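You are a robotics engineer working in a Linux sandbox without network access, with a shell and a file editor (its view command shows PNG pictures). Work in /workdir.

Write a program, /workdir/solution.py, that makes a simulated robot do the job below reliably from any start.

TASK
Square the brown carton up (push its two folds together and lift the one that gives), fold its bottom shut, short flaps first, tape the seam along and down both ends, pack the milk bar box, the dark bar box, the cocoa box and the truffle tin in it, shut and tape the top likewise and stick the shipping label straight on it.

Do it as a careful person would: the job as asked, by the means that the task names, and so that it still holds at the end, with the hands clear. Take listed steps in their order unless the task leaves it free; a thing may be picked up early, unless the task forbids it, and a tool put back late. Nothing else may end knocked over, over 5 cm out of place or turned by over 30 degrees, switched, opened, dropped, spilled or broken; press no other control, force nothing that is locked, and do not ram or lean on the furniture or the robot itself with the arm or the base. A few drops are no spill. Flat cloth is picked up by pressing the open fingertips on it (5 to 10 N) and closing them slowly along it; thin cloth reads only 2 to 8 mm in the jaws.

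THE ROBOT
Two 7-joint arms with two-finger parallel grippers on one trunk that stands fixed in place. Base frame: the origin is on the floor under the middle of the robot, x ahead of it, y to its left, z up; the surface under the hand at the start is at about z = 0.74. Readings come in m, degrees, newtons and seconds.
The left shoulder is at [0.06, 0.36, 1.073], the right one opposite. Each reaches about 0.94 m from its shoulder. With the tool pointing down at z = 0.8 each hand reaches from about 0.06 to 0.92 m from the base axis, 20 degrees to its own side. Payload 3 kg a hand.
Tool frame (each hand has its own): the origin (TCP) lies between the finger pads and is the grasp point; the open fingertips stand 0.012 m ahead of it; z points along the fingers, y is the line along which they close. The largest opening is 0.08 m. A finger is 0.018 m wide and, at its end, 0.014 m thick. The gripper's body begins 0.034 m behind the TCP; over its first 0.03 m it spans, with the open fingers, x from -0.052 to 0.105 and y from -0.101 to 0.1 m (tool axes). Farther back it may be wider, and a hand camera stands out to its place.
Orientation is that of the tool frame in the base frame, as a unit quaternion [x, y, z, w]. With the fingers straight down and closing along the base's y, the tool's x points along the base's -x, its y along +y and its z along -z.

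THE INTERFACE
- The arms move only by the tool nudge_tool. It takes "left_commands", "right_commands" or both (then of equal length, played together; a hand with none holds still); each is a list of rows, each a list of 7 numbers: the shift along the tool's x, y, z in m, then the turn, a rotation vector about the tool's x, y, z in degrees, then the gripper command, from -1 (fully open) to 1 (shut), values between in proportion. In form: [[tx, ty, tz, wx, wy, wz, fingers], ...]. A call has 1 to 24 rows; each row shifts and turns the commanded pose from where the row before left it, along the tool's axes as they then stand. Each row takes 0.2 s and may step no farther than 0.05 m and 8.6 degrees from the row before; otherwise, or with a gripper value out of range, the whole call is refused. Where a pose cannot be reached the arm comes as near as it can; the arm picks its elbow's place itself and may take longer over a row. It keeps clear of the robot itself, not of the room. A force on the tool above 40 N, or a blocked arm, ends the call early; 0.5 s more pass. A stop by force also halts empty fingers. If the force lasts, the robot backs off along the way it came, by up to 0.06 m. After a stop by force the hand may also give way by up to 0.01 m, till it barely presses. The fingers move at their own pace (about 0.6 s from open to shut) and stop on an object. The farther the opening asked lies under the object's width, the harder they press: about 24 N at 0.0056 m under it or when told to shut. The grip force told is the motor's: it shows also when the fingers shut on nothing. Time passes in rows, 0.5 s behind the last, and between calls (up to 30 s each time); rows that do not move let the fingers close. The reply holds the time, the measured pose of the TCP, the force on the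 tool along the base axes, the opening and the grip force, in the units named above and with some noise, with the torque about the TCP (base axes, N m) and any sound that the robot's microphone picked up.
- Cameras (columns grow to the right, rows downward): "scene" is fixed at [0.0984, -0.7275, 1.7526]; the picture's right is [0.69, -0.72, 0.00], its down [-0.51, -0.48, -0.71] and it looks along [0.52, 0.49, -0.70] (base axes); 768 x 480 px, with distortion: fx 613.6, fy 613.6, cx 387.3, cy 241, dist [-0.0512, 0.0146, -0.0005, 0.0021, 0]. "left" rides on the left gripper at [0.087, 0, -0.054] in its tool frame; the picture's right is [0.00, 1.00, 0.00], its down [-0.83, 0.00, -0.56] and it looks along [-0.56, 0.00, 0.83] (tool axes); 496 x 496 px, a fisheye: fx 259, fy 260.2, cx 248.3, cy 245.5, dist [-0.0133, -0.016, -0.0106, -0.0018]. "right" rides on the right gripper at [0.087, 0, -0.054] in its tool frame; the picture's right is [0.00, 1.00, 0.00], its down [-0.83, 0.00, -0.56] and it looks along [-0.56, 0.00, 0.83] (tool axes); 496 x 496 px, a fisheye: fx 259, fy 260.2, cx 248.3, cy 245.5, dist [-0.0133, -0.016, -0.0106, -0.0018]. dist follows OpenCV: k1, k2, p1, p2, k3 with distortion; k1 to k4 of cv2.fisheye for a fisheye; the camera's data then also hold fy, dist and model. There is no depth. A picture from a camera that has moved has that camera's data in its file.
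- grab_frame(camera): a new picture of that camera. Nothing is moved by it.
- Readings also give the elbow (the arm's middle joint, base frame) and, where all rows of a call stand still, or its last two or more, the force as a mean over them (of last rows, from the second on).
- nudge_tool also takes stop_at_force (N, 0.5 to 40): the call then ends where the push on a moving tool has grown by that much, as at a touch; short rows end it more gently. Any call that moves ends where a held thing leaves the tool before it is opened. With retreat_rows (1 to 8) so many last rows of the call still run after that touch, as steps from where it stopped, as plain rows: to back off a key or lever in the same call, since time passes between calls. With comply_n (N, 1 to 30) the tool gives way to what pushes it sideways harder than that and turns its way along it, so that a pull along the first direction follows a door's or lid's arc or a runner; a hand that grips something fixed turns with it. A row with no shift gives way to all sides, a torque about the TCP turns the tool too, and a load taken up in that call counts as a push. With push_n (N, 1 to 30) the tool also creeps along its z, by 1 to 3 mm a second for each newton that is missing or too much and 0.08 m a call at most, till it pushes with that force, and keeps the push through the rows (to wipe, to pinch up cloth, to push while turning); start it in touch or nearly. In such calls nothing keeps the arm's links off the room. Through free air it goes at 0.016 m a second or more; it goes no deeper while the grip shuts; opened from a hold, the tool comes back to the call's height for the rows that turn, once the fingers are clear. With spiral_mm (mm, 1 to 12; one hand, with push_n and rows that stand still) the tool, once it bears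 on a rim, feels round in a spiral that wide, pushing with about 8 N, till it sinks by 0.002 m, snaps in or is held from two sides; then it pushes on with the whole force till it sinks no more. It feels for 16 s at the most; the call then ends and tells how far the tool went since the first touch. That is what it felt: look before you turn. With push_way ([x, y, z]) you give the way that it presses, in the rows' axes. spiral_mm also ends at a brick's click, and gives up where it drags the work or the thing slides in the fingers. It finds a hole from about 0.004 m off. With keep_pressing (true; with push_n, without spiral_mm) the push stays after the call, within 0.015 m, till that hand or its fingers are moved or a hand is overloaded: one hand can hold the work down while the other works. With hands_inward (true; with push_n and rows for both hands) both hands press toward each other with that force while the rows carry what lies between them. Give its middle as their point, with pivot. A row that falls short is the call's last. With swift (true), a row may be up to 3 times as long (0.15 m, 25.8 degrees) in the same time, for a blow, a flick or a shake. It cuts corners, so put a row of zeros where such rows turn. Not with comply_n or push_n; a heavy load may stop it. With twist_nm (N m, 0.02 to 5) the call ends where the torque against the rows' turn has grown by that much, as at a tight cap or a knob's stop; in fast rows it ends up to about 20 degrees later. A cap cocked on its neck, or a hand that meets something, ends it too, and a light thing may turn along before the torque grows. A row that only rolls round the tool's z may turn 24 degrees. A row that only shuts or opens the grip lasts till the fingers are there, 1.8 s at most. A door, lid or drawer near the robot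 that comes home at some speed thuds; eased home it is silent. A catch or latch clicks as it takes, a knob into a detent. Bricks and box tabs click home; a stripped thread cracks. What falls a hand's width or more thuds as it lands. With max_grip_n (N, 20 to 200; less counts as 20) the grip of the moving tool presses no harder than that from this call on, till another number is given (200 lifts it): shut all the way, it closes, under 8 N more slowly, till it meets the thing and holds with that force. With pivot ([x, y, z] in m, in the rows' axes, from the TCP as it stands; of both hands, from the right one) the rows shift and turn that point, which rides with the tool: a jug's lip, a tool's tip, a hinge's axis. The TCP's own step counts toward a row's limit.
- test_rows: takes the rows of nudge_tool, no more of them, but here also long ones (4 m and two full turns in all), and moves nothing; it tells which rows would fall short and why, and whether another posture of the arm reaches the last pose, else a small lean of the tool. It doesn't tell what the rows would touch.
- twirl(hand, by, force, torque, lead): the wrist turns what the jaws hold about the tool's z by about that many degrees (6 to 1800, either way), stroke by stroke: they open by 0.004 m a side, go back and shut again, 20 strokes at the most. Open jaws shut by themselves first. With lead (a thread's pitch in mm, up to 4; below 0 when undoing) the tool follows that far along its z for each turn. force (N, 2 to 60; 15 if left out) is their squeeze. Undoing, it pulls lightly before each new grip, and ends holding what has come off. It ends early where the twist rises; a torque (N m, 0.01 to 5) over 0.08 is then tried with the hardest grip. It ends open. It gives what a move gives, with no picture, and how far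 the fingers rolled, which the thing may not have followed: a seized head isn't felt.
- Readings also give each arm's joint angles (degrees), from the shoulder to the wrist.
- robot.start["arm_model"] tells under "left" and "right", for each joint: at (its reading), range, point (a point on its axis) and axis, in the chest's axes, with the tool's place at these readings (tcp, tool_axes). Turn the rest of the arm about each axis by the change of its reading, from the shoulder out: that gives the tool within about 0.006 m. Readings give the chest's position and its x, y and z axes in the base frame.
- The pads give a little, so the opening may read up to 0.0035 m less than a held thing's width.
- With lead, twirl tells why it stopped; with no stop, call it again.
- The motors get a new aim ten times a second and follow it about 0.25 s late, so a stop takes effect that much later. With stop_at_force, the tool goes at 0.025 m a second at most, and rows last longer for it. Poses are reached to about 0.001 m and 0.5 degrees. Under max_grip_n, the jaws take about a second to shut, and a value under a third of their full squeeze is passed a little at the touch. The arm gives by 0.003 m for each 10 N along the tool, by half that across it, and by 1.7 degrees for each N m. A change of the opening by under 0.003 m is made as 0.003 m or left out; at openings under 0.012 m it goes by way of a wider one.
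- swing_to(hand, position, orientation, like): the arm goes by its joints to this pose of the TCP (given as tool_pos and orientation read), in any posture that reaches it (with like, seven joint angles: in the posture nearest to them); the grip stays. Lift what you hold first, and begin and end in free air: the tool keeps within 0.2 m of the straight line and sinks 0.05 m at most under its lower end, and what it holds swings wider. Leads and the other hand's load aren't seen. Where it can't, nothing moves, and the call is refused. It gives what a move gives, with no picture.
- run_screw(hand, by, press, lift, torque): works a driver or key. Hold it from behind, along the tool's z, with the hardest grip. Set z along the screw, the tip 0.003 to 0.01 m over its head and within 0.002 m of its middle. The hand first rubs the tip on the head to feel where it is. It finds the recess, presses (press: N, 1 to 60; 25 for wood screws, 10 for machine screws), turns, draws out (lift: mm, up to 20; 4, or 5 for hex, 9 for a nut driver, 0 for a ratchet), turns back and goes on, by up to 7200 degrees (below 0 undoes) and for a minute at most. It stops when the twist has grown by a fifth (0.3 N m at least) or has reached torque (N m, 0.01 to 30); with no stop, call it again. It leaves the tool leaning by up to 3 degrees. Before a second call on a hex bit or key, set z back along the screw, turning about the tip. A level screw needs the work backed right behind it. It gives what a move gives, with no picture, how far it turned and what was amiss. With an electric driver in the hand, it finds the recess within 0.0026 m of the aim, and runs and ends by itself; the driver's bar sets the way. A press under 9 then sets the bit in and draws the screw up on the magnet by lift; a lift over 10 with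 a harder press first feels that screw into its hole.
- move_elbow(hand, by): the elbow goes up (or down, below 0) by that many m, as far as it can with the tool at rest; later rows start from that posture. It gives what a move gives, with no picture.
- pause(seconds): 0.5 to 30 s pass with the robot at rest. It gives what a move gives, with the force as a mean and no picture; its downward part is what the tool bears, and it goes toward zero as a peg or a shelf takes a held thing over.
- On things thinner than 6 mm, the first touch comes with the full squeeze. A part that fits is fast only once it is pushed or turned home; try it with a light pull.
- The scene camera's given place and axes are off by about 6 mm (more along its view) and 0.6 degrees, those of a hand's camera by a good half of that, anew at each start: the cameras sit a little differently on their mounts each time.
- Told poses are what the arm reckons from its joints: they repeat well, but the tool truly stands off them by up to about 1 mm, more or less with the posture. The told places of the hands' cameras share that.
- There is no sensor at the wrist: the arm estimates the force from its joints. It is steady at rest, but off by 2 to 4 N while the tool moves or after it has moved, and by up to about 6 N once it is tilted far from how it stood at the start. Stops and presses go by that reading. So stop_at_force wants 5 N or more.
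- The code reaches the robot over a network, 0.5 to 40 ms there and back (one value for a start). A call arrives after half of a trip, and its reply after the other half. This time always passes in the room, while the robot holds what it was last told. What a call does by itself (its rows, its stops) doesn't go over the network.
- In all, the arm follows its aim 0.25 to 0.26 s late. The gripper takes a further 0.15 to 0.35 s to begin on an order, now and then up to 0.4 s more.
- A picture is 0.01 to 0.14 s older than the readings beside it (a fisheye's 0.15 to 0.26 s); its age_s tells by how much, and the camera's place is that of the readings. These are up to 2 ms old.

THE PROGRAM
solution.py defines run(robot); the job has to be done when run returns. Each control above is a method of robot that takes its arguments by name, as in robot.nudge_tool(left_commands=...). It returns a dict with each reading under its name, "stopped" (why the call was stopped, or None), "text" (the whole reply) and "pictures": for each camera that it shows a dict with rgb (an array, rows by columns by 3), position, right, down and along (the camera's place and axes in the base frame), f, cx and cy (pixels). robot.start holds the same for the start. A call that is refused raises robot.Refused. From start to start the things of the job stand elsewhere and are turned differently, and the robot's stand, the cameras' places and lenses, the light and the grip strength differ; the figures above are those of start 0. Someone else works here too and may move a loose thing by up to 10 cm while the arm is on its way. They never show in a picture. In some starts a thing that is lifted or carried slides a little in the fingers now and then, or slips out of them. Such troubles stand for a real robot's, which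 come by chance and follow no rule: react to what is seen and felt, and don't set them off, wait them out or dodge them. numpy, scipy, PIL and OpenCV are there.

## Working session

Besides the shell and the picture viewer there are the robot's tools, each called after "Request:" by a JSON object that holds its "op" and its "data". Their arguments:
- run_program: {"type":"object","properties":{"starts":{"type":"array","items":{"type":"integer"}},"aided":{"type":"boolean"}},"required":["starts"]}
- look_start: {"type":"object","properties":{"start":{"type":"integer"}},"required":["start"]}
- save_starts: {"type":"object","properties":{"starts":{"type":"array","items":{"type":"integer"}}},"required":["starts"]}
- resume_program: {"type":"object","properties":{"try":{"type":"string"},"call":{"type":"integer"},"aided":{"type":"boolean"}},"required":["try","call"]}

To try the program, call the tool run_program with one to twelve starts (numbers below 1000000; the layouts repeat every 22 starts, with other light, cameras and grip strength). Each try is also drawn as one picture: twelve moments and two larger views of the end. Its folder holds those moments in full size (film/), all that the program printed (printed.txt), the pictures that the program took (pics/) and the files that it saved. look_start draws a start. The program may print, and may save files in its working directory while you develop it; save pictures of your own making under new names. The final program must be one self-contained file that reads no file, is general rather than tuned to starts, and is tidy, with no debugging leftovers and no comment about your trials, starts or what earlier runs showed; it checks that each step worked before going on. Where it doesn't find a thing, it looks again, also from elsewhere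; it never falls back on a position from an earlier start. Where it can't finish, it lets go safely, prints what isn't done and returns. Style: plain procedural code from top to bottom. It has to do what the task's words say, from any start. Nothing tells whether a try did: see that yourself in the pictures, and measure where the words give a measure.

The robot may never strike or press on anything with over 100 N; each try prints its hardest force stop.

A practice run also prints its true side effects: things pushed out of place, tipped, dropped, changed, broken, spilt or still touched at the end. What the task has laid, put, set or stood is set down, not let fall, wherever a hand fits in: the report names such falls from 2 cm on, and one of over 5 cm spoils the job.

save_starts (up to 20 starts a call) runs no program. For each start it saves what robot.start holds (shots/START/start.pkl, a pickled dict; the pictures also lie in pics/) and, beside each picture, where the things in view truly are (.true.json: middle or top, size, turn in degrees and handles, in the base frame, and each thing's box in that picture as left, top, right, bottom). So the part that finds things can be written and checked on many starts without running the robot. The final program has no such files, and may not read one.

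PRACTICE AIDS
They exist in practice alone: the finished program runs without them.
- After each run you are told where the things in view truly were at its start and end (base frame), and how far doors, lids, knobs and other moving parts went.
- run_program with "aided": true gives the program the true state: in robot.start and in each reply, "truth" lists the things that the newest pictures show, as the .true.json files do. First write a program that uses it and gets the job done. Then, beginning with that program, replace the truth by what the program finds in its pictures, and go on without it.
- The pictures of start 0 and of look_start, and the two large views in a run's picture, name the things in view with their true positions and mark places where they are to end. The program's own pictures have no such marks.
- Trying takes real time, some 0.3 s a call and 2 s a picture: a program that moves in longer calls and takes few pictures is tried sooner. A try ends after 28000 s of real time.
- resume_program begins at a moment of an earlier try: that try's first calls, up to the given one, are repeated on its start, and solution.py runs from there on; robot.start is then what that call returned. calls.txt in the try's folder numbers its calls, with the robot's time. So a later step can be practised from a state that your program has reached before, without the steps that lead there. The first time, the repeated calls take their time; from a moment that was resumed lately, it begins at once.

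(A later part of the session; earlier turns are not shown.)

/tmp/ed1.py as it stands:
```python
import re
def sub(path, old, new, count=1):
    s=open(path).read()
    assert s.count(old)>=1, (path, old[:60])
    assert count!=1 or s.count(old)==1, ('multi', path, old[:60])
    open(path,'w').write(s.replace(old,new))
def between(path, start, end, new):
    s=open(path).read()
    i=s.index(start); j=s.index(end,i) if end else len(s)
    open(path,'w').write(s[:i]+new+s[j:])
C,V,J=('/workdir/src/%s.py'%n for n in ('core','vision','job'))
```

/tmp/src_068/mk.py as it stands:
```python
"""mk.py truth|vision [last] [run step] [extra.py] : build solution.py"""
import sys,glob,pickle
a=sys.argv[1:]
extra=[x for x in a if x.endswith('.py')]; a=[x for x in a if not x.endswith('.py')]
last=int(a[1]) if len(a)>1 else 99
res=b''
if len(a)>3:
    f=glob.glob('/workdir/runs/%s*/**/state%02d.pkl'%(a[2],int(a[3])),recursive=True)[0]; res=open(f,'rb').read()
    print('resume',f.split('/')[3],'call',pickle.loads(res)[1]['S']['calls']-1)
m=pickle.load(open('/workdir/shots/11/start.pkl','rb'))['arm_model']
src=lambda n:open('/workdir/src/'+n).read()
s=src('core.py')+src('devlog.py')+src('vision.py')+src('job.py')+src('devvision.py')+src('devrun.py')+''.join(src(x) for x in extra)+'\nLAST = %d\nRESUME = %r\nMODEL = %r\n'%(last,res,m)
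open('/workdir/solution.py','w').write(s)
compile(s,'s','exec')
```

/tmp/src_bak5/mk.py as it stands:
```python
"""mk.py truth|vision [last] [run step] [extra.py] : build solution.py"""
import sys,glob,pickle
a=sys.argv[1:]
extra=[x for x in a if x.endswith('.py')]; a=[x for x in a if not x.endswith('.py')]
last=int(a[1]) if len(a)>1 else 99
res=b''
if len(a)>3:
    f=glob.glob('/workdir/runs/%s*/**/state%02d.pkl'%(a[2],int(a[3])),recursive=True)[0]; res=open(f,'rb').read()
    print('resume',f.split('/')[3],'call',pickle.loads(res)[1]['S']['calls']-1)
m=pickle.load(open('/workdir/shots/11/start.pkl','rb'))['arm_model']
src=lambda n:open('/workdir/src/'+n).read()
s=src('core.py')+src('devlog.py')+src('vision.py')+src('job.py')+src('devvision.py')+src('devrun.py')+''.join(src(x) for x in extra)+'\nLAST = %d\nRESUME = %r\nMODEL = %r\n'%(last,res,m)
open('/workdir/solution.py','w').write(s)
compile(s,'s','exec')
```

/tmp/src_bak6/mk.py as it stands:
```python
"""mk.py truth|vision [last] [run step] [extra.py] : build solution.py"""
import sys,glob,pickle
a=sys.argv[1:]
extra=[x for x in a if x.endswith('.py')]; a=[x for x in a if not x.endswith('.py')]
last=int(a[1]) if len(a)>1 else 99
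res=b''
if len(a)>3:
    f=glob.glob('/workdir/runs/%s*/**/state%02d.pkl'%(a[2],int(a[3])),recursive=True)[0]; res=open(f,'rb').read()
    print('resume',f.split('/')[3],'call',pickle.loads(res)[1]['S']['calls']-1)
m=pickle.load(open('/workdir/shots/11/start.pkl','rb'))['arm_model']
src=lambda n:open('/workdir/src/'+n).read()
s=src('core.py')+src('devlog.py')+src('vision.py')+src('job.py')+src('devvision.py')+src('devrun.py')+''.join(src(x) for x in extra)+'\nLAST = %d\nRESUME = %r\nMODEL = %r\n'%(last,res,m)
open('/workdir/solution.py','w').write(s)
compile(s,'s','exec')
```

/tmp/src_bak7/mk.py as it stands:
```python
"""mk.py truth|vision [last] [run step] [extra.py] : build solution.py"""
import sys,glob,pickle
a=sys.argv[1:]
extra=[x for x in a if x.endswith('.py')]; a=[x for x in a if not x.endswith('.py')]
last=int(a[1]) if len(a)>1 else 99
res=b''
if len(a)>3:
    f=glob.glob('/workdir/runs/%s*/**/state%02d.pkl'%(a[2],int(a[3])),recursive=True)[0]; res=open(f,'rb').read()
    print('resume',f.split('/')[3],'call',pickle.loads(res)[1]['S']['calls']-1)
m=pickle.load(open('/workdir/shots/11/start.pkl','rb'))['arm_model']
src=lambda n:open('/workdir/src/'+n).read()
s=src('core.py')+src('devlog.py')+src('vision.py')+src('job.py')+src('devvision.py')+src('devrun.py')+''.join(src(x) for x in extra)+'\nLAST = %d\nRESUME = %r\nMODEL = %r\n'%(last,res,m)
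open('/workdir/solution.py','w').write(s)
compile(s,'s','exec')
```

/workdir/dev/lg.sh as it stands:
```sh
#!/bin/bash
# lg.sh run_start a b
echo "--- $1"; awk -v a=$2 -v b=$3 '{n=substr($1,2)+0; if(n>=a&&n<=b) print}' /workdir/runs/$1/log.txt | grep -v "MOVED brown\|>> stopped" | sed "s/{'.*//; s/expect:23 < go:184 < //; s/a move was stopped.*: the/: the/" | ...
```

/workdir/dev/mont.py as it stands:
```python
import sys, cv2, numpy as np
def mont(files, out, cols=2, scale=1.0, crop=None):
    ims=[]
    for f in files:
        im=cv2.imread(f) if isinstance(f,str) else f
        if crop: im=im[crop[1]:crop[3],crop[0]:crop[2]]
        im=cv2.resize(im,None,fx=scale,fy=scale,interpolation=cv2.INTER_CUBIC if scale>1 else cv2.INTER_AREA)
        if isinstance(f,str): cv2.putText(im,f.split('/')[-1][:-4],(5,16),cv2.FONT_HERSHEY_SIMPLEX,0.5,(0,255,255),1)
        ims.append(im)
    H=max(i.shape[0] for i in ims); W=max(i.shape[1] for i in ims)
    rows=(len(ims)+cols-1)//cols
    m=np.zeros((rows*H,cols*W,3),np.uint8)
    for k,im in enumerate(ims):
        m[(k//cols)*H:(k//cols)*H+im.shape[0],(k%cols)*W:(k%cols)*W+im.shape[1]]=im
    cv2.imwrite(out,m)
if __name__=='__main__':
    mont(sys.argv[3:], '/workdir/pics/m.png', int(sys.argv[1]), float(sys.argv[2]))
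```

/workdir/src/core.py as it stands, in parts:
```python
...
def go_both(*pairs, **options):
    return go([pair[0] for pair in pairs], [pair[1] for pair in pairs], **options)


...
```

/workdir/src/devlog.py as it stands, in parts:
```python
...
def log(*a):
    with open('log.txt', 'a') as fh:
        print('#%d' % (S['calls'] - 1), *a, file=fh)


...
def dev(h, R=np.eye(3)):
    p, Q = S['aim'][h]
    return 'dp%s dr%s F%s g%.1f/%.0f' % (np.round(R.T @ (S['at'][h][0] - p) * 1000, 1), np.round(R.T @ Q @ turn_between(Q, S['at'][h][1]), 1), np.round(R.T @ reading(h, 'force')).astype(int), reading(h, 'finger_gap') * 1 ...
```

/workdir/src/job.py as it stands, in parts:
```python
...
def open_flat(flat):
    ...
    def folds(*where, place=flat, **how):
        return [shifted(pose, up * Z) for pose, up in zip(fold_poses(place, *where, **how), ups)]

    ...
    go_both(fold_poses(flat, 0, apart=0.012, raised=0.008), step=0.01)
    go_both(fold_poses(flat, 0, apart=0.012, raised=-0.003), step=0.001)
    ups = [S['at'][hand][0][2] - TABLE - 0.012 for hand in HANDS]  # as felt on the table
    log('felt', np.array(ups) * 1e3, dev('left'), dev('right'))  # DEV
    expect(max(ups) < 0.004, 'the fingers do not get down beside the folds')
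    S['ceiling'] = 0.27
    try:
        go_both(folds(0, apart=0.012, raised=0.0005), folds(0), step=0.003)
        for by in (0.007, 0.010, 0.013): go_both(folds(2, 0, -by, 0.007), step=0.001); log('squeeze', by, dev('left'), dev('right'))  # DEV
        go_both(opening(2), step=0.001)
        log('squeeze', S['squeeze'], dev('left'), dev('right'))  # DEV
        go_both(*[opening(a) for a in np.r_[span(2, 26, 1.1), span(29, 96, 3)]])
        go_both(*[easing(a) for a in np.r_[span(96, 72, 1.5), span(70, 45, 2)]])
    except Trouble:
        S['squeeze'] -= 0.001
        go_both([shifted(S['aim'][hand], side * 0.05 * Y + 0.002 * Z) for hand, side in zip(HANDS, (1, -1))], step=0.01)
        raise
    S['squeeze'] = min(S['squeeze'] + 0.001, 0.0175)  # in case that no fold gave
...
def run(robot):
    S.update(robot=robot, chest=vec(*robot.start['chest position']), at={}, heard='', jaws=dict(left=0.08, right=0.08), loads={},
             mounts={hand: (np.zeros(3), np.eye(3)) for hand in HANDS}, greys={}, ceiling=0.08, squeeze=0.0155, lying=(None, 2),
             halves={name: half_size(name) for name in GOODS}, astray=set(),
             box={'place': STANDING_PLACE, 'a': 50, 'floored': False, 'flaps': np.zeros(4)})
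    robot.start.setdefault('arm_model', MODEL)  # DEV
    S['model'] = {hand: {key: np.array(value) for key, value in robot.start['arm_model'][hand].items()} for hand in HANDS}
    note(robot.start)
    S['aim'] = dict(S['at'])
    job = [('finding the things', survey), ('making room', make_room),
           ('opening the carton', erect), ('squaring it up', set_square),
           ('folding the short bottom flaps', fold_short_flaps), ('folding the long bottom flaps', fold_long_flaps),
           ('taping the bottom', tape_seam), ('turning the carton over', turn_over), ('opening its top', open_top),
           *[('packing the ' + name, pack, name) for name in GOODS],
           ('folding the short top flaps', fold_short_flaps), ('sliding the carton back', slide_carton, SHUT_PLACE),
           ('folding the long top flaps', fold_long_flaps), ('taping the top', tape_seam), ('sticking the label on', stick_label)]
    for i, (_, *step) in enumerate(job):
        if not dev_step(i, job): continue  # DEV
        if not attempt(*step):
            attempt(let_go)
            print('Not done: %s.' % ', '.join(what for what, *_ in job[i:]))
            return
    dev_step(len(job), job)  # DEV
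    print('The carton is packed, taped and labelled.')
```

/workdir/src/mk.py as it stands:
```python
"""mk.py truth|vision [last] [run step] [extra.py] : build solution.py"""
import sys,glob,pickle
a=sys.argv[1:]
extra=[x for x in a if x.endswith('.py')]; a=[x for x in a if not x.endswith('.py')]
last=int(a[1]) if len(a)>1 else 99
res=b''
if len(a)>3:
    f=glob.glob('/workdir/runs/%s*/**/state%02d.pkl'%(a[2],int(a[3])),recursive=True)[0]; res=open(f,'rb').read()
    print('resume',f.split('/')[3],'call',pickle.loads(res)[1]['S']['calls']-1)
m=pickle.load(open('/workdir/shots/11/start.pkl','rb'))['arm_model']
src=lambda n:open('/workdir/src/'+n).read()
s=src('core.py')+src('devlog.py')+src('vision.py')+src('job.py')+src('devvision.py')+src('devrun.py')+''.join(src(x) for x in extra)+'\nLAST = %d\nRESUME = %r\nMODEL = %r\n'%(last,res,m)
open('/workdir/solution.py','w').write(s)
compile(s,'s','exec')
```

```bash
cd /workdir; cat > /tmp/e202.py <<'EOF'
import sys; sys.path.insert(0,'/tmp')
from ed1 import *
sub(J,'''        for by in (0.007, 0.010, 0.013): go_both(folds(2, 0, -by, 0.007), step=0.001); log('squeeze', by, dev('left'), dev('right'))  # DEV
''','')
sub(J,"squeeze=0.0155","squeeze=0.0145")
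EOF
python3 /tmp/e202.py; python3 src/mk.py vision 13
```

```text
(no output)
```

Request:
{"op": "run_program", "data": {"starts": [94,96,97,100,102,103], "aided": true}}

```text
start 94: the program ran to its end; ended at 862 s after 552 calls; force stops 0; side effects: none; picture: runs/109_start94/film.png
truly, at the start (base frame, m): brown carton middle [0.726, -0.138, 0.742], turned -97.0 degrees; milk bar box middle [0.606, 0.102, 0.758], turned 65.0 degrees; brown carton inside top [0.682, -0.133, 0.818], turned -97.0 degrees; dark bar box middle [0.747, 0.096, 0.758], turned -97.0 degrees; cocoa box middle [0.744, 0.204, 0.758], turned 2.0 degrees; truffle tin middle [0.602, 0.218, 0.758], turned -46.0 degrees; shipping label middle [0.888, 0.114, 0.815], turned -103.0 degrees; brown carton back bottom flap middle [0.62, -0.277, 0.751], turned to 0.0 degrees (shut 90.0, open 0.0); brown carton right bottom flap middle [0.62, -0.312, 0.744], turned to -0.0 degrees (shut 90.0, open 0.0); brown carton back wall middle [0.709, -0.287, 0.751], turned to 178.0 degrees (shut 90.0, open 0.0); brown carton right wall middle [0.704, -0.322, 0.744], turned to 2.0 degrees (shut 90.0, open 0.0); brown carton front bottom flap middle [0.638, -0.128, 0.742], turned to 0.0 degrees (shut 90.0, open 0.0); brown carton left bottom flap middle [0.646, -0.094, 0.748], turned to 0.0 degrees (shut 90.0, open 0.0); brown carton back top flap middle [0.797, -0.298, 0.751], turned to 0.0 degrees (shut 90.0, open 0.0); brown carton left wall middle [0.73, -0.103, 0.748], turned to 2.0 degrees (shut 90.0, open 0.0); red tape gun middle [0.76, -0.475, 0.769], turned 3.0 degrees
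truly, at the end (base frame, m): brown carton middle [0.598, -0.228, 0.792], turned 145.0 degrees; milk bar box middle [0.678, -0.213, 0.765], turned 55.0 degrees; brown carton inside top [0.642, -0.165, 0.748], turned 145.0 degrees; dark bar box middle [0.577, -0.144, 0.765], turned 55.0 degrees; cocoa box middle [0.63, -0.176, 0.761], turned -126.0 degrees; truffle tin middle [0.634, -0.171, 0.798], turned 58.0 degrees; shipping label middle [0.888, 0.114, 0.815], turned -103.0 degrees; brown carton right top flap middle [0.527, -0.085, 0.867], turned to -44.1 degrees (shut 90.0, open 0.0); brown carton front top flap middle [0.584, -0.247, 0.873], turned to -39.0 degrees (shut 90.0, open 0.0); brown carton back top flap middle [0.691, -0.087, 0.878], turned to -22.7 degrees (shut 90.0, open 0.0); brown carton right wall middle [0.549, -0.099, 0.792], turned to 88.1 degrees (shut 90.0, open 0.0); brown carton left top flap middle [0.754, -0.242, 0.867], turned to -43.9 degrees (shut 90.0, open 0.0); brown carton back wall middle [0.683, -0.099, 0.792], turned to 91.9 degrees (shut 90.0, open 0.0); brown carton right bottom flap middle [0.581, -0.12, 0.745], turned to 89.7 degrees (shut 90.0, open 0.0); brown carton left wall middle [0.732, -0.228, 0.792], turned to 88.1 degrees (shut 90.0, open 0.0); brown carton back bottom flap middle [0.661, -0.131, 0.742], turned to 90.0 degrees (shut 90.0, open 0.0)
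truly, parts that move: brown carton back bottom flap turns from 90 (shut) to 0 (open) degrees: 0 at the start, -62 to 90.3 on the way, 90 at the end; brown carton right bottom flap turns from 90 (shut) to 0 (open) degrees: -0 at the start, -0 to 130.3 on the way, 89.7 at the end; brown carton back wall turns from 90 (shut) to 0 (open) degrees: 178 at the start, 45 to 178 on the way, 91.9 at the end; brown carton right wall turns from 90 (shut) to 0 (open) degrees: 2 at the start, 2 to 135 on the way, 88.1 at the end; brown carton front bottom flap turns from 90 (shut) to 0 (open) degrees: 0 at the start, -61.8 to 90.3 on the way, 90 at the end; brown carton left bottom flap turns from 90 (shut) to 0 (open) degrees: 0 at the start, -0.1 to 123.1 on the way, 89.7 at the end; brown carton back top flap turns from 90 (shut) to 0 (open) degrees: 0 at the start, -61.5 to 6 on the way, -22.7 at the end; brown carton left wall turns from 90 (shut) to 0 (open) degrees: 2 at the start, 2 to 135 on the way, 88.1 at the end
pack: a move was stopped: stopped in row 6 (left hand): the held thing left the tool; the commanded pose is now the measured one
The carton is packed, taped and labelled.

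start 96: the program ran to its end; ended at 794 s after 477 calls; force stops 0; side effects: none; picture: runs/109_start96/film.png
truly, at the start (base frame, m): brown carton middle [0.664, -0.25, 0.742], turned -61.0 degrees; milk bar box middle [0.599, 0.072, 0.758], turned -100.0 degrees; brown carton inside top [0.625, -0.271, 0.818], turned -61.0 degrees; dark bar box middle [0.808, 0.117, 0.758], turned 159.0 degrees; cocoa box middle [0.691, 0.033, 0.758], turned -112.0 degrees; truffle tin middle [0.793, -0.021, 0.758], turned -18.0 degrees; shipping label middle [0.91, -0.05, 0.815], turned -101.0 degrees; brown carton left bottom flap middle [0.572, -0.26, 0.748], turned to 0.0 degrees (shut 90.0, open 0.0); brown carton front bottom flap middle [0.586, -0.293, 0.742], turned to 0.0 degrees (shut 90.0, open 0.0); brown carton left wall middle [0.647, -0.219, 0.748], turned to 2.0 degrees (shut 90.0, open 0.0); brown carton back bottom flap middle [0.659, -0.424, 0.751], turned to 0.0 degrees (shut 90.0, open 0.0); brown carton left top flap middle [0.721, -0.178, 0.748], turned to 0.0 degrees (shut 90.0, open 0.0); brown carton front top flap middle [0.741, -0.206, 0.742], turned to 0.0 degrees (shut 90.0, open 0.0); brown carton back wall middle [0.737, -0.381, 0.751], turned to 178.0 degrees (shut 90.0, open 0.0); brown carton back top flap middle [0.814, -0.337, 0.751], turned to 0.0 degrees (shut 90.0, open 0.0)
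truly, at the end (base frame, m): brown carton middle [0.602, -0.232, 0.792], turned 142.0 degrees; milk bar box middle [0.683, -0.221, 0.765], turned -127.0 degrees; brown carton inside top [0.649, -0.171, 0.748], turned 142.0 degrees; dark bar box middle [0.586, -0.144, 0.765], turned 53.0 degrees; cocoa box middle [0.638, -0.179, 0.761], turned -128.0 degrees; truffle tin middle [0.643, -0.175, 0.798], turned 177.0 degrees; shipping label middle [0.91, -0.05, 0.815], turned -101.0 degrees; brown carton right top flap middle [0.536, -0.085, 0.866], turned to -44.4 degrees (shut 90.0, open 0.0); brown carton front top flap middle [0.587, -0.251, 0.873], turned to -38.7 degrees (shut 90.0, open 0.0); brown carton back top flap middle [0.702, -0.092, 0.877], turned to -28.5 degrees (shut 90.0, open 0.0); brown carton right wall middle [0.558, -0.101, 0.792], turned to 87.4 degrees (shut 90.0, open 0.0); brown carton left top flap middle [0.756, -0.253, 0.867], turned to -43.7 degrees (shut 90.0, open 0.0); brown carton back wall middle [0.691, -0.106, 0.792], turned to 92.6 degrees (shut 90.0, open 0.0); brown carton right bottom flap middle [0.589, -0.123, 0.745], turned to 89.7 degrees (shut 90.0, open 0.0); brown carton left wall middle [0.735, -0.237, 0.792], turned to 87.4 degrees (shut 90.0, open 0.0); brown carton front bottom flap middle [0.625, -0.201, 0.742], turned to 90.0 degrees (shut 90.0, open 0.0)
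truly, parts that move: brown carton left bottom flap turns from 90 (shut) to 0 (open) degrees: 0 at the start, 0 to 123.9 on the way, 89.7 at the end; brown carton front bottom flap turns from 90 (shut) to 0 (open) degrees: 0 at the start, -61.8 to 90.3 on the way, 90 at the end; brown carton left wall turns from 90 (shut) to 0 (open) degrees: 2 at the start, 2 to 134.3 on the way, 87.4 at the end; brown carton back bottom flap turns from 90 (shut) to 0 (open) degrees: 0 at the start, -62.3 to 90.3 on the way, 90 at the end; brown carton left top flap turns from 90 (shut) to 0 (open) degrees: 0 at the start, -88 to 0 on the way, -43.7 at the end; brown carton front top flap turns from 90 (shut) to 0 (open) degrees: 0 at the start, -79.9 to 3.5 on the way, -38.7 at the end; brown carton back wall turns from 90 (shut) to 0 (open) degrees: 178 at the start, 45.7 to 178 on the way, 92.6 at the end; brown carton back top flap turns from 90 (shut) to 0 (open) degrees: 0 at the start, -61.4 to 4.6 on the way, -28.5 at the end
make_room: a move was stopped: stopped in row 2 (left hand): the held thing left the tool; the commanded pose is now the measured one
The carton is packed, taped and labelled.

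start 97: the program ran to its end; ended at 827 s after 519 calls; force stops 0; side effects: none; picture: runs/109_start97/film.png
truly, at the start (base frame, m): brown carton middle [0.709, -0.14, 0.742], turned -67.0 degrees; milk bar box middle [0.669, 0.102, 0.758], turned -146.0 degrees; brown carton inside top [0.668, -0.158, 0.818], turned -67.0 degrees; dark bar box middle [0.808, 0.071, 0.758], turned 86.0 degrees; cocoa box middle [0.743, 0.303, 0.758], turned 69.0 degrees; truffle tin middle [0.748, 0.207, 0.758], turned 90.0 degrees; shipping label middle [0.925, 0.176, 0.815], turned -101.0 degrees; brown carton left bottom flap middle [0.618, -0.141, 0.748], turned to 0.0 degrees (shut 90.0, open 0.0); brown carton front bottom flap middle [0.628, -0.175, 0.742], turned to 0.0 degrees (shut 90.0, open 0.0); brown carton left wall middle [0.696, -0.108, 0.748], turned to 2.0 degrees (shut 90.0, open 0.0); brown carton back bottom flap middle [0.685, -0.313, 0.751], turned to 0.0 degrees (shut 90.0, open 0.0); label feeder middle [0.95, 0.171, 0.777], turned -101.0 degrees; brown carton left top flap middle [0.774, -0.075, 0.748], turned to 0.0 degrees (shut 90.0, open 0.0); brown carton right bottom flap middle [0.703, -0.344, 0.744], turned to -0.0 degrees (shut 90.0, open 0.0); brown carton back wall middle [0.767, -0.279, 0.751], turned to 178.0 degrees (shut 90.0, open 0.0); brown carton front top flap middle [0.791, -0.106, 0.742], turned to 0.0 degrees (shut 90.0, open 0.0)
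truly, at the end (base frame, m): brown carton middle [0.608, -0.335, 0.792], turned 145.0 degrees; milk bar box middle [0.692, -0.322, 0.765], turned -125.0 degrees; brown carton inside top [0.652, -0.272, 0.748], turned 145.0 degrees; dark bar box middle [0.853, 0.148, 0.758], turned 84.0 degrees; cocoa box middle [0.743, 0.303, 0.758], turned 69.0 degrees; truffle tin middle [0.748, 0.207, 0.758], turned 90.0 degrees; shipping label middle [0.925, 0.176, 0.815], turned -101.0 degrees; brown carton front top flap middle [0.594, -0.355, 0.873], turned to -38.6 degrees (shut 90.0, open 0.0); brown carton right top flap middle [0.535, -0.192, 0.866], turned to -44.7 degrees (shut 90.0, open 0.0); brown carton left top flap middle [0.763, -0.348, 0.867], turned to -43.6 degrees (shut 90.0, open 0.0); brown carton back top flap middle [0.701, -0.19, 0.876], turned to -28.9 degrees (shut 90.0, open 0.0); brown carton right wall middle [0.558, -0.206, 0.792], turned to 87.4 degrees (shut 90.0, open 0.0); brown carton front bottom flap middle [0.63, -0.304, 0.742], turned to 90.1 degrees (shut 90.0, open 0.0); brown carton left wall middle [0.741, -0.334, 0.792], turned to 87.4 degrees (shut 90.0, open 0.0); label feeder middle [0.95, 0.171, 0.777], turned -101.0 degrees; brown carton right bottom flap middle [0.59, -0.227, 0.745], turned to 89.8 degrees (shut 90.0, open 0.0)
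truly, parts that move: brown carton left bottom flap turns from 90 (shut) to 0 (open) degrees: 0 at the start, 0 to 123.5 on the way, 89.8 at the end; brown carton front bottom flap turns from 90 (shut) to 0 (open) degrees: 0 at the start, -61.4 to 90.3 on the way, 90.1 at the end; brown carton left wall turns from 90 (shut) to 0 (open) degrees: 2 at the start, 2 to 134.2 on the way, 87.4 at the end; brown carton back bottom flap turns from 90 (shut) to 0 (open) degrees: 0 at the start, -61.6 to 90.3 on the way, 90 at the end; brown carton left top flap turns from 90 (shut) to 0 (open) degrees: 0 at the start, -88.2 to 0 on the way, -43.6 at the end; brown carton right bottom flap turns from 90 (shut) to 0 (open) degrees: -0 at the start, -0 to 130.7 on the way, 89.8 at the end; brown carton back wall turns from 90 (shut) to 0 (open) degrees: 178 at the start, 45.8 to 178 on the way, 92.6 at the end; brown carton front top flap turns from 90 (shut) to 0 (open) degrees: 0 at the start, -80.1 to 4.1 on the way, -38.6 at the end
pack: a move was stopped: stopped in row 4 (left hand): the held thing left the tool; the commanded pose is now the measured one
pack: the dark bar box lies where it cannot be taken
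pack: the dark bar box lies where it cannot be taken
pack: the dark bar box lies where it cannot be taken
pack: the dark bar box lies where it cannot be taken
pack: the dark bar box lies where it cannot be taken
pack: the dark bar box lies where it cannot be taken
pack: the dark bar box lies where it cannot be taken
pack: the dark bar box lies where it cannot be taken
Not done: packing the dark bar box, packing the cocoa box, packing the truffle tin, folding the short top flaps, sliding the carton back, folding the long top flaps, taping the top, sticking the label on.

start 100: the program ran to its end; ended at 825 s after 516 calls; force stops 0; side effects: none; picture: runs/109_start100/film.png
truly, at the start (base frame, m): brown carton middle [0.732, -0.157, 0.742], turned -94.0 degrees; milk bar box middle [0.641, 0.049, 0.758], turned 100.0 degrees; brown carton inside top [0.687, -0.154, 0.818], turned -94.0 degrees; dark bar box middle [0.76, 0.071, 0.758], turned 165.0 degrees; cocoa box middle [0.837, 0.226, 0.758], turned -38.0 degrees; truffle tin middle [0.71, 0.228, 0.758], turned -72.0 degrees; shipping label middle [0.88, 0.1, 0.815], turned -90.0 degrees; brown carton front bottom flap middle [0.643, -0.15, 0.742], turned to 0.0 degrees (shut 90.0, open 0.0); brown carton left bottom flap middle [0.65, -0.116, 0.748], turned to 0.0 degrees (shut 90.0, open 0.0); brown carton back bottom flap middle [0.632, -0.3, 0.751], turned to 0.0 degrees (shut 90.0, open 0.0); brown carton left wall middle [0.734, -0.122, 0.748], turned to 2.0 degrees (shut 90.0, open 0.0); brown carton back wall middle [0.721, -0.306, 0.751], turned to 178.0 degrees (shut 90.0, open 0.0); brown carton left top flap middle [0.819, -0.128, 0.748], turned to 0.0 degrees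 (shut 90.0, open 0.0); brown carton front top flap middle [0.82, -0.164, 0.742], turned to 0.0 degrees (shut 90.0, open 0.0); brown carton back top flap middle [0.809, -0.313, 0.751], turned to 0.0 degrees (shut 90.0, open 0.0)
truly, at the end (base frame, m): brown carton middle [0.598, -0.23, 0.792], turned 143.0 degrees; milk bar box middle [0.679, -0.22, 0.765], turned 53.0 degrees; brown carton inside top [0.644, -0.168, 0.748], turned 143.0 degrees; dark bar box middle [0.583, -0.145, 0.765], turned 55.0 degrees; cocoa box middle [0.633, -0.179, 0.762], turned -127.0 degrees; truffle tin middle [0.638, -0.175, 0.798], turned 115.0 degrees; shipping label middle [0.88, 0.1, 0.815], turned -90.0 degrees; brown carton right top flap middle [0.531, -0.084, 0.867], turned to -43.9 degrees (shut 90.0, open 0.0); brown carton front top flap middle [0.583, -0.249, 0.873], turned to -38.9 degrees (shut 90.0, open 0.0); brown carton back top flap middle [0.698, -0.089, 0.876], turned to -28.9 degrees (shut 90.0, open 0.0); brown carton right wall middle [0.553, -0.099, 0.792], turned to 88.1 degrees (shut 90.0, open 0.0); brown carton left top flap middle [0.753, -0.249, 0.867], turned to -44.0 degrees (shut 90.0, open 0.0); brown carton back wall middle [0.687, -0.104, 0.792], turned to 91.9 degrees (shut 90.0, open 0.0); brown carton right bottom flap middle [0.584, -0.122, 0.745], turned to 89.7 degrees (shut 90.0, open 0.0); brown carton left wall middle [0.732, -0.234, 0.792], turned to 88.1 degrees (shut 90.0, open 0.0); brown carton front bottom flap middle [0.621, -0.199, 0.742], turned to 90.0 degrees (shut 90.0, open 0.0)
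truly, parts that move: brown carton front bottom flap turns from 90 (shut) to 0 (open) degrees: 0 at the start, -61.9 to 90.3 on the way, 90 at the end; brown carton left bottom flap turns from 90 (shut) to 0 (open) degrees: 0 at the start, 0 to 123 on the way, 89.7 at the end; brown carton back bottom flap turns from 90 (shut) to 0 (open) degrees: 0 at the start, -61.7 to 90.3 on the way, 90 at the end; brown carton left wall turns from 90 (shut) to 0 (open) degrees: 2 at the start, 2 to 134.5 on the way, 88.1 at the end; brown carton back wall turns from 90 (shut) to 0 (open) degrees: 178 at the start, 45.5 to 178 on the way, 91.9 at the end; brown carton left top flap turns from 90 (shut) to 0 (open) degrees: 0 at the start, -89.5 to 0 on the way, -44 at the end; brown carton front top flap turns from 90 (shut) to 0 (open) degrees: 0 at the start, -80.1 to 3.5 on the way, -38.9 at the end; brown carton back top flap turns from 90 (shut) to 0 (open) degrees: 0 at the start, -61.5 to 5.6 on the way, -28.9 at the end
pack: a move was stopped: stopped in row 4 (left hand): the held thing left the tool; the commanded pose is now the measured one
pack: a move was stopped: stopped in row 9 (left hand): the held thing left the tool; the commanded pose is now the measured one
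The carton is packed, taped and labelled.

start 102: the program ran to its end; ended at 800 s after 486 calls; force stops 0; side effects: none; picture: runs/109_start102/film.png
truly, at the start (base frame, m): brown carton middle [0.672, -0.282, 0.742], turned -57.0 degrees; milk bar box middle [0.676, -0.032, 0.758], turned -86.0 degrees; brown carton inside top [0.634, -0.307, 0.818], turned -57.0 degrees; dark bar box middle [0.762, 0.002, 0.758], turned 98.0 degrees; cocoa box middle [0.817, 0.198, 0.758], turned 51.0 degrees; truffle tin middle [0.679, 0.141, 0.758], turned -85.0 degrees; shipping label middle [0.863, 0.006, 0.815], turned -106.0 degrees; brown carton left bottom flap middle [0.581, -0.3, 0.748], turned to 0.0 degrees (shut 90.0, open 0.0); brown carton front bottom flap middle [0.597, -0.331, 0.742], turned to 0.0 degrees (shut 90.0, open 0.0); brown carton left wall middle [0.652, -0.253, 0.748], turned to 2.0 degrees (shut 90.0, open 0.0); brown carton back bottom flap middle [0.68, -0.456, 0.751], turned to 0.0 degrees (shut 90.0, open 0.0); brown carton back wall middle [0.754, -0.407, 0.751], turned to 178.0 degrees (shut 90.0, open 0.0); brown carton left top flap middle [0.723, -0.206, 0.748], turned to 0.0 degrees (shut 90.0, open 0.0); brown carton front top flap middle [0.746, -0.233, 0.742], turned to 0.0 degrees (shut 90.0, open 0.0); brown carton back top flap middle [0.828, -0.358, 0.751], turned to 0.0 degrees (shut 90.0, open 0.0); red tape gun middle [0.743, -0.636, 0.769], turned -1.0 degrees
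truly, at the end (base frame, m): brown carton middle [0.596, -0.232, 0.792], turned 143.0 degrees; milk bar box middle [0.682, -0.221, 0.765], turned 52.0 degrees; brown carton inside top [0.643, -0.171, 0.748], turned 143.0 degrees; dark bar box middle [0.58, -0.148, 0.765], turned 54.0 degrees; cocoa box middle [0.634, -0.18, 0.762], turned -127.0 degrees; truffle tin middle [0.638, -0.177, 0.798], turned 47.0 degrees; shipping label middle [0.863, 0.006, 0.815], turned -106.0 degrees; brown carton right top flap middle [0.53, -0.086, 0.867], turned to -43.4 degrees (shut 90.0, open 0.0); brown carton front top flap middle [0.582, -0.251, 0.873], turned to -38.9 degrees (shut 90.0, open 0.0); brown carton back top flap middle [0.697, -0.092, 0.876], turned to -29.0 degrees (shut 90.0, open 0.0); brown carton right wall middle [0.552, -0.101, 0.792], turned to 87.9 degrees (shut 90.0, open 0.0); brown carton left top flap middle [0.751, -0.252, 0.867], turned to -43.7 degrees (shut 90.0, open 0.0); brown carton back wall middle [0.685, -0.106, 0.792], turned to 92.1 degrees (shut 90.0, open 0.0); brown carton right bottom flap middle [0.583, -0.123, 0.745], turned to 89.7 degrees (shut 90.0, open 0.0); brown carton left wall middle [0.73, -0.237, 0.792], turned to 87.9 degrees (shut 90.0, open 0.0); brown carton front bottom flap middle [0.619, -0.201, 0.742], turned to 90.0 degrees (shut 90.0, open 0.0)
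truly, parts that move: brown carton left bottom flap turns from 90 (shut) to 0 (open) degrees: 0 at the start, 0 to 122.6 on the way, 89.7 at the end; brown carton front bottom flap turns from 90 (shut) to 0 (open) degrees: 0 at the start, -61.1 to 90.3 on the way, 90 at the end; brown carton left wall turns from 90 (shut) to 0 (open) degrees: 2 at the start, 2 to 133.9 on the way, 87.9 at the end; brown carton back bottom flap turns from 90 (shut) to 0 (open) degrees: 0 at the start, -61.4 to 90.3 on the way, 90 at the end; brown carton back wall turns from 90 (shut) to 0 (open) degrees: 178 at the start, 46.1 to 178 on the way, 92.1 at the end; brown carton left top flap turns from 90 (shut) to 0 (open) degrees: 0 at the start, -88.4 to 0 on the way, -43.7 at the end; brown carton front top flap turns from 90 (shut) to 0 (open) degrees: 0 at the start, -79.8 to 3.5 on the way, -38.9 at the end; brown carton back top flap turns from 90 (shut) to 0 (open) degrees: 0 at the start, -61.2 to 6 on the way, -29 at the end
The carton is packed, taped and labelled.

start 103: the program ran to its end; ended at 969 s after 601 calls; force stops 0; side effects: none; picture: runs/109_start103/film.png
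truly, at the start (base frame, m): brown carton middle [0.733, -0.249, 0.742], turned -105.0 degrees; milk bar box middle [0.612, -0.054, 0.758], turned 168.0 degrees; brown carton inside top [0.69, -0.237, 0.818], turned -105.0 degrees; dark bar box middle [0.629, 0.101, 0.758], turned 88.0 degrees; cocoa box middle [0.759, 0.147, 0.758], turned 29.0 degrees; truffle tin middle [0.753, 0.037, 0.758], turned 132.0 degrees; shipping label middle [0.858, -0.004, 0.815], turned -89.0 degrees; brown carton front bottom flap middle [0.647, -0.225, 0.742], turned to 0.0 degrees (shut 90.0, open 0.0); brown carton back bottom flap middle [0.608, -0.37, 0.751], turned to 0.0 degrees (shut 90.0, open 0.0); brown carton left bottom flap middle [0.66, -0.192, 0.748], turned to 0.0 degrees (shut 90.0, open 0.0); brown carton right bottom flap middle [0.602, -0.404, 0.744], turned to -0.0 degrees (shut 90.0, open 0.0); brown carton left wall middle [0.742, -0.215, 0.748], turned to 2.0 degrees (shut 90.0, open 0.0); brown carton back wall middle [0.693, -0.393, 0.751], turned to 178.0 degrees (shut 90.0, open 0.0); brown carton right wall middle [0.684, -0.427, 0.744], turned to 2.0 degrees (shut 90.0, open 0.0); label feeder middle [0.884, -0.004, 0.777], turned -89.0 degrees; brown carton left top flap middle [0.824, -0.237, 0.748], turned to 0.0 degrees (shut 90.0, open 0.0)
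truly, at the end (base frame, m): brown carton middle [0.596, -0.232, 0.792], turned 142.0 degrees; milk bar box middle [0.681, -0.221, 0.765], turned 51.0 degrees; brown carton inside top [0.643, -0.171, 0.748], turned 142.0 degrees; dark bar box middle [0.581, -0.144, 0.765], turned 53.0 degrees; cocoa box middle [0.633, -0.182, 0.761], turned -127.0 degrees; truffle tin middle [0.64, -0.176, 0.798], turned 44.0 degrees; shipping label middle [0.858, -0.004, 0.815], turned -89.0 degrees; brown carton right top flap middle [0.53, -0.086, 0.866], turned to -44.3 degrees (shut 90.0, open 0.0); brown carton front top flap middle [0.582, -0.251, 0.873], turned to -39.0 degrees (shut 90.0, open 0.0); brown carton back top flap middle [0.696, -0.092, 0.877], turned to -28.2 degrees (shut 90.0, open 0.0); brown carton right wall middle [0.552, -0.101, 0.792], turned to 87.5 degrees (shut 90.0, open 0.0); brown carton left top flap middle [0.751, -0.253, 0.867], turned to -44.0 degrees (shut 90.0, open 0.0); brown carton back wall middle [0.685, -0.107, 0.792], turned to 92.5 degrees (shut 90.0, open 0.0); brown carton right bottom flap middle [0.583, -0.123, 0.745], turned to 89.7 degrees (shut 90.0, open 0.0); brown carton left wall middle [0.729, -0.238, 0.792], turned to 87.5 degrees (shut 90.0, open 0.0); brown carton front bottom flap middle [0.62, -0.202, 0.742], turned to 90.0 degrees (shut 90.0, open 0.0)
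truly, parts that move: brown carton front bottom flap turns from 90 (shut) to 0 (open) degrees: 0 at the start, -61.6 to 90.2 on the way, 90 at the end; brown carton back bottom flap turns from 90 (shut) to 0 (open) degrees: 0 at the start, -61 to 90.3 on the way, 90 at the end; brown carton left bottom flap turns from 90 (shut) to 0 (open) degrees: 0 at the start, 0 to 122.8 on the way, 89.7 at the end; brown carton right bottom flap turns from 90 (shut) to 0 (open) degrees: -0 at the start, -0 to 130.2 on the way, 89.7 at the end; brown carton left wall turns from 90 (shut) to 0 (open) degrees: 2 at the start, 2 to 134.6 on the way, 87.5 at the end; brown carton back wall turns from 90 (shut) to 0 (open) degrees: 178 at the start, 45.3 to 178 on the way, 92.5 at the end; brown carton right wall turns from 90 (shut) to 0 (open) degrees: 2 at the start, 2 to 134.7 on the way, 87.5 at the end; brown carton left top flap turns from 90 (shut) to 0 (open) degrees: 0 at the start, -88.4 to 0 on the way, -44 at the end
tape_seam: the tape does not hold all along
pack: a move was stopped: stopped in row 4 (left hand): the held thing left the tool; the commanded pose is now the measured one
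The carton is packed, taped and labelled.
```

```bash
cd /workdir; grep -h "placed" runs/109_*/log.txt | awk '{print $3,$(NF>0?7:7),$6}' | tr '\n' ';'; echo; grep -n "=== step" runs/109_start97/log.txt | tail -3; dev/lg.sh 109_start97 385 450 230; grep -n "=== step [67]" runs/109_start103/log.txt; ls runs/109_start97/pics | grep png | tail -42 | head -20 | tr '\n' ' '
```

```text
milk -0.8 0;dark 0.2 0;cocoa dp[ 0.5;truffle dp[ -0.9;milk 0.4 0;dark 0.4 0;cocoa dp[0.5 -0.2;truffle dp[2.5 -0.3;milk -0.9 0;dark -0.1 0;cocoa dp[-0.6 -0.3;truffle dp[ 1.2;milk 0.5 0;dark 0.0 0;cocoa dp[ 0.8;truffle dp[ 0.9;milk -0.9 0;dark -0.1 0;cocoa dp[ 3.5;truffle dp[ -1.2;milk 0.7 0;
66:#302 === step 8 opening its top t=506
71:#334 === step 9 packing the milk bar box t=564
91:#395 === step 10 packing the dark bar box t=643
--- 109_start97
#387 inside milk bar box ['0.177', '0.000', '0.001', '0.000'] [0.683, -0.223, 0.765] 0
#395 box (0.643 -0.171 -37) e(-0.4 -1.0 -0.1) q0.93 a93 [-45 -42 -29 -39] true a87 [-45, -44, -29, -39]
#395 === step 10 packing the dark bar box t=643
#399 no move dark bar box [ 0.854  0.146 83.908] True
#404 MOVED milk bar box [0.683, -0.223, 0.765] -127.0 [0.692, -0.322, 0.765] -125.0
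#415 box (0.649 -0.271 -35) e(-0.3 -0.8 -0.0) q0.89 a93 [-45 -42 -28 -38] true a87 [-45, -44, -29, -39]
#419 no move dark bar box [ 0.853  0.146 83.922] True
#419 TROUBLE expect:23 < pack:1867 < attempt:1981 the dark bar box lies where it cannot be taken
#419 dp[ 0.  -0.5  0.2] dr[ 0.1 -0.2 -0.2] F[1 1 0] g80.1/0 [23 21 -2 91  5 78 19] dp[0.1 0.  0.4] dr[ 0.   0.  -0.3] F[ 1 -2  0] g80.1/0 [ -7 -21  -1 138   6  58 -57]
#420 KT=-29 FB=90 FT=-39 LT=-44 LW=87 RB=90 RT=-45 
#429 box (0.649 -0.271 -35) e(-0.3 -0.9 0.0) q0.90 a93 [-45 -41 -28 -38] true a87 [-45, -44, -29, -39]
#433 no move dark bar box [ 0.853  0.146 84.115] True
#433 TROUBLE expect:23 < pack:1867 < attempt:1981 the dark bar box lies where it cannot be taken
#433 dp[ 0.1 -0.1 -0.6] dr[ 0.2 -0.  -0.1] F[0 0 0] g80.1/0 [22 21 -1 92  5 77 19] dp[ 0.1 -0.5  0. ] dr[-0.1  0.1 -0. ] F[ 1 -2  0] g80.1/0 [ -7 -21  -2 138   6  58 -57]
#434 KT=-29 FB=90 FT=-39 LT=-44 LW=87 RB=90 RT=-45 
#443 box (0.649 -0.271 -35) e(-0.7 -0.3 -0.1) q0.92 a93 [-44 -43 -29 -38] true a87 [-45, -44, -29, -39]
#447 dark  (0.853 0.144 83) e(0.2 -3.6 -0.6) q1.00
#447 no move dark bar box [ 0.853  0.144 83.42 ] True
#447 TROUBLE expect:23 < pack:1867 < attempt:1981 the dark bar box lies where it cannot be taken
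#447 dp[-0.2 -0.5 -0.1] dr[ 0.1  0.  -0. ] F[ 3  0 -2] g80.1/0 [13 17 -7 98  3 76  5] dp[-0.3 -0.1  0. ] dr[ 0.1 -0.1 -0.3] F[ 1 -1 -1] g80.1/0 [ -4  -4  -7 119   5  64 -84]
#448 KT=-29 FB=90 FT=-39 LB=90 LT=-44 LW=87 RT=-45 
50:#203 === step 6 taping the bottom t=338
84:#389 === step 7 turning the carton over t=624
405_left.png 409_left.png 412_left.png 415_left.png 420_left.png 429_left.png 434_left.png 440_left.png 443_right.png 447_left.png 461_left.png 463_right.png 467_left.png 468_scene.png 475_left.png 477_right.png 481_left.png 482_scene.png 489_left.png 491_right.png 
```

```bash
cd /workdir; dev/lg.sh 109_start97 28 50 200;  dev/lg.sh 109_start97 334 386 200; dev/lg.sh 109_start103 203 389 330; cd runs/109_start97/pics;  python3 - <<'EOF'
import sys,glob; sys.path.insert(0,'/workdir/dev')
from mont import mont
mont(['447_left.png','467_left.png'],'/workdir/pics/m.png',2,1.5,(60,60,440,440))
EOF
```

```text
--- 109_start97
#29 gun (0.834 -0.527 7) e(-1.7 -0.3 0.1) q0.97 lie 0
#29 === step 1 making room t=38
#34 MOVED dark bar box [0.808, 0.071, 0.758] 86.0 [0.839, 0.123, 0.758] 84.0
#35 MOVED dark bar box [0.839, 0.123, 0.758] 84.0 [0.853, 0.148, 0.758] 84.0
#37 missed dark bar box dp[ 0.6 -0.2  0.8] dr[ 0.2  0.1 -0.2] F[2 0 0] g67.9/0
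#41 no move dark bar box [ 0.854  0.147 83.819] True
#41 awkward ['dark bar box']
#45 gun (0.834 -0.528 7) e(-2.2 -0.8 0.1) q0.96 lie 0
#49 gun hover [ 2.8  0.2 -0.4] q0.95
--- 109_start97
#334 box (0.643 -0.171 -37) e(-0.5 -0.7 -0.0) q0.91 a93 [-45 -42 -29 -39] true a87 [-45, -44, -29, -39]
#334 === step 9 packing the milk bar box t=564
#345 TROUBLE expect:23 < go:189 < go_one:200 < take_good:1742 < pack:1858 < attempt:1981 : the held thing left the tool; the commanded pose is now the measured one
#345 dp[0. 0. 0.] dr[0. 0. 0.] F[5 1 0] g18.9/0 [10 45  7 76 16 78 43] dp[0.4 0.3 0.1] dr[0.1 0.1 0.2] F[ 0 -1 -1] g80.1/0 [  0 -24   4 140   8  57 -45]
#346 KB=90 KT=-29 FB=90 FT=-39 LT=-44 RB=90 RT=-45 
#356 box (0.643 -0.171 -37) e(-0.3 -0.6 -0.0) q0.91 a93 [-45 -43 -29 -39] true a87 [-45, -44, -29, -39]
#359 inside milk bar box ['0.000', '0.000', '0.000', '0.000'] [0.671, 0.104, 0.758] 0
#369 fallen (0, 1, 2) None [ 0.672  0.104 33.032] q1.00
#369 fallen (0, 1, 2) 0.01 [ 0.673  0.103 33.883 -0.003 -2.556 -4.559] q1.00
#369 fallen (0, 1, 2) 0.036 [ 0.673  0.103 33.916 -0.003 -2.611 -4.52 ] q1.00
#369 fallen (0, 2, 1) None [ 0.669  0.107 30.529] q0.55
#369 fallen (0, 2, 1) 0.01 [ 0.673  0.102 33.758 -0.012 -2.35  16.366] q0.94
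#369 fallen (0, 2, 1) 0.036 [ 0.674  0.102 34.111 -0.013 -2.564 15.751] q0.96
#369 fallen (1, 2, 0) None None q0.00
#369 fallen (1, 2, 0) 0.01 [ 0.688  0.111 37.25  -0.042 -5.289 -2.922] q0.64
#369 fallen (1, 2, 0) 0.036 [ 0.684  0.119 32.713 -0.018 -3.36  -7.979] q0.59
#382 placed milk bar box 0 0.7 dp[-1.6 -0.5  1.6] dr[-0.5  0.1  0.1] F[ 3  2 -3] g51.8/38 [0.678, -0.222, 0.783] 24
#382 held off [-1.4 -0.1 -0.6] tilt 24 true 24
--- 109_start103
#203 box (0.681 -0.197 -17) e(0.5 0.5 0.1) q0.82 a88 [84 79 51 46] true a88 [89, 89, 50, 46]
#203 === step 6 taping the bottom t=338
#207 gun (0.831 -0.587 -9) e(-1.1 -1.6 -0.1) q0.96 lie 0
#211 gun hover [ 3.4 -0.7 -0.3] q0.98
#213 gun grip dp[ 0.2 -1.3 -0.5] dr[-0.1 -0.   0.3] F[0 2 3] g21.8/27
#222 sits [-2.4 -2.3 -0.9] q0.82
#226 hold dp[ 0.2 -0.6  6.4] dr[-0.5 -0.3 -0.2] F[-3  0 11] g30.8/1
#228 gun off [-1.7  1.5 -0.4] [-1.3  0.3  0.3] g21.8
#245 side hold dp[-0.1  0.   9.1] dr[-0.4 -0.1 -0. ] F[-6  3 18] g59.7/0
#255 LIMIT right [-21, -19, 46, 171, 146, 77, -60]
#261 gun off [-0.7  1.1  1.4] [ 0.  -0.1 -0.4] g21.8
#267 >> heard: snap
#267 cut 50.0 heard: snap 7 - 10 2 2 2 2 2 5 5 5 5 5 5 5 3 3 3
#271 swing left [0.5  0.4  1.08] [-59 -29  49 136  24  65 -24] [ -5 -18   0 137   0  61  -5]
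#282 gun (0.829 -0.588 -9) e(-2.2 -1.5 0.7) q0.95 lie 0
#290 box (0.683 -0.194 -17) e(0.1 -0.1 0.3) q0.90 a88 [91 87 86 87] true a87 [90, 90, 90, 90]
#293 seam [0.6 0.6 0.6 0.6 0.6 0.6 0.7 0.7 0.7 0.7 0.7 0.7 0.9 0.9 0.8]
#293 TROUBLE expect:23 < tape_seam:1455 < attempt:1981 the tape does not hold all along
#293 dp[ 0.   0.  -0.2] dr[0. 0. 0.] F[ 0 -1  0] g79.6/0 [18  7 23 99 -2 66  0] dp[-0.1  0.   0.2] dr[0. 0. 0.] F[2 1 2] g80.0/0 [ -1 -18   1 126   6  66 -47]
#294 KB=90 FB=90 FT=0 LB=90 LT=-0 LW=87 RB=90 
#303 box (0.683 -0.194 -17) e(0.1 -0.4 0.3) q0.91 a88 [92 87 86 86] true a87 [90, 90, 90, 90]
#307 gun (0.829 -0.588 -9) e(-1.9 -1.3 0.7) q0.96 lie 0
#311 gun hover [ 3.5 -0.6 -0.4] q0.97
#313 gun grip dp[0.9 0.7 0.9] dr[ 0.  -0.   0.4] F[2 0 2] g21.8/27
#321 sits [-3.4 -3.1 -0.8] q0.80
#325 hold dp[-0.4 -0.2  5.8] dr[-0.2 -0.1 -0.5] F[-2  0 11] g30.0/0
#327 gun off [-2.9  1.5 -0.9] [-2.6 -0.2 -1.3] g21.8
#339 side hold dp[-0.2 -0.1  9.2] dr[ 0.1 -0.2 -0.2] F[-6  3 16] g60.1/0
#357 gun off [-2.8  1.3 -1.3] [-2.4  0.3 -0.5] g21.8
#363 >> heard: snap
#363 cut 50.0 heard: snap 7 7 7 5 5 5 5 7 7 7 7 7 7 7 7 5 5 7
#377 gun (0.826 -0.586 -9) e(-1.9 -2.1 0.6) q0.96 lie 0
#380 swing left [ 0.536 -0.047  1.159] [-20  16  68  98 -16  68   6] [40  6  0 99  0 66 -4]
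#386 box (0.684 -0.197 -16) e(0.1 -0.6 0.1) q0.90 a88 [91 87 87 86] true a87 [90, 90, 90, 90]
#389 seam [0.6 0.6 0.6 0.6 0.6 0.6 0.7 0.7 0.7 0.7 0.7 0.7 0.9 0.9 0.9]
#389 === step 7 turning the carton over t=624
#389 turn at [  0.685  -0.2   -18.   ] [ 0.65 -0.19 -5.  ]
```

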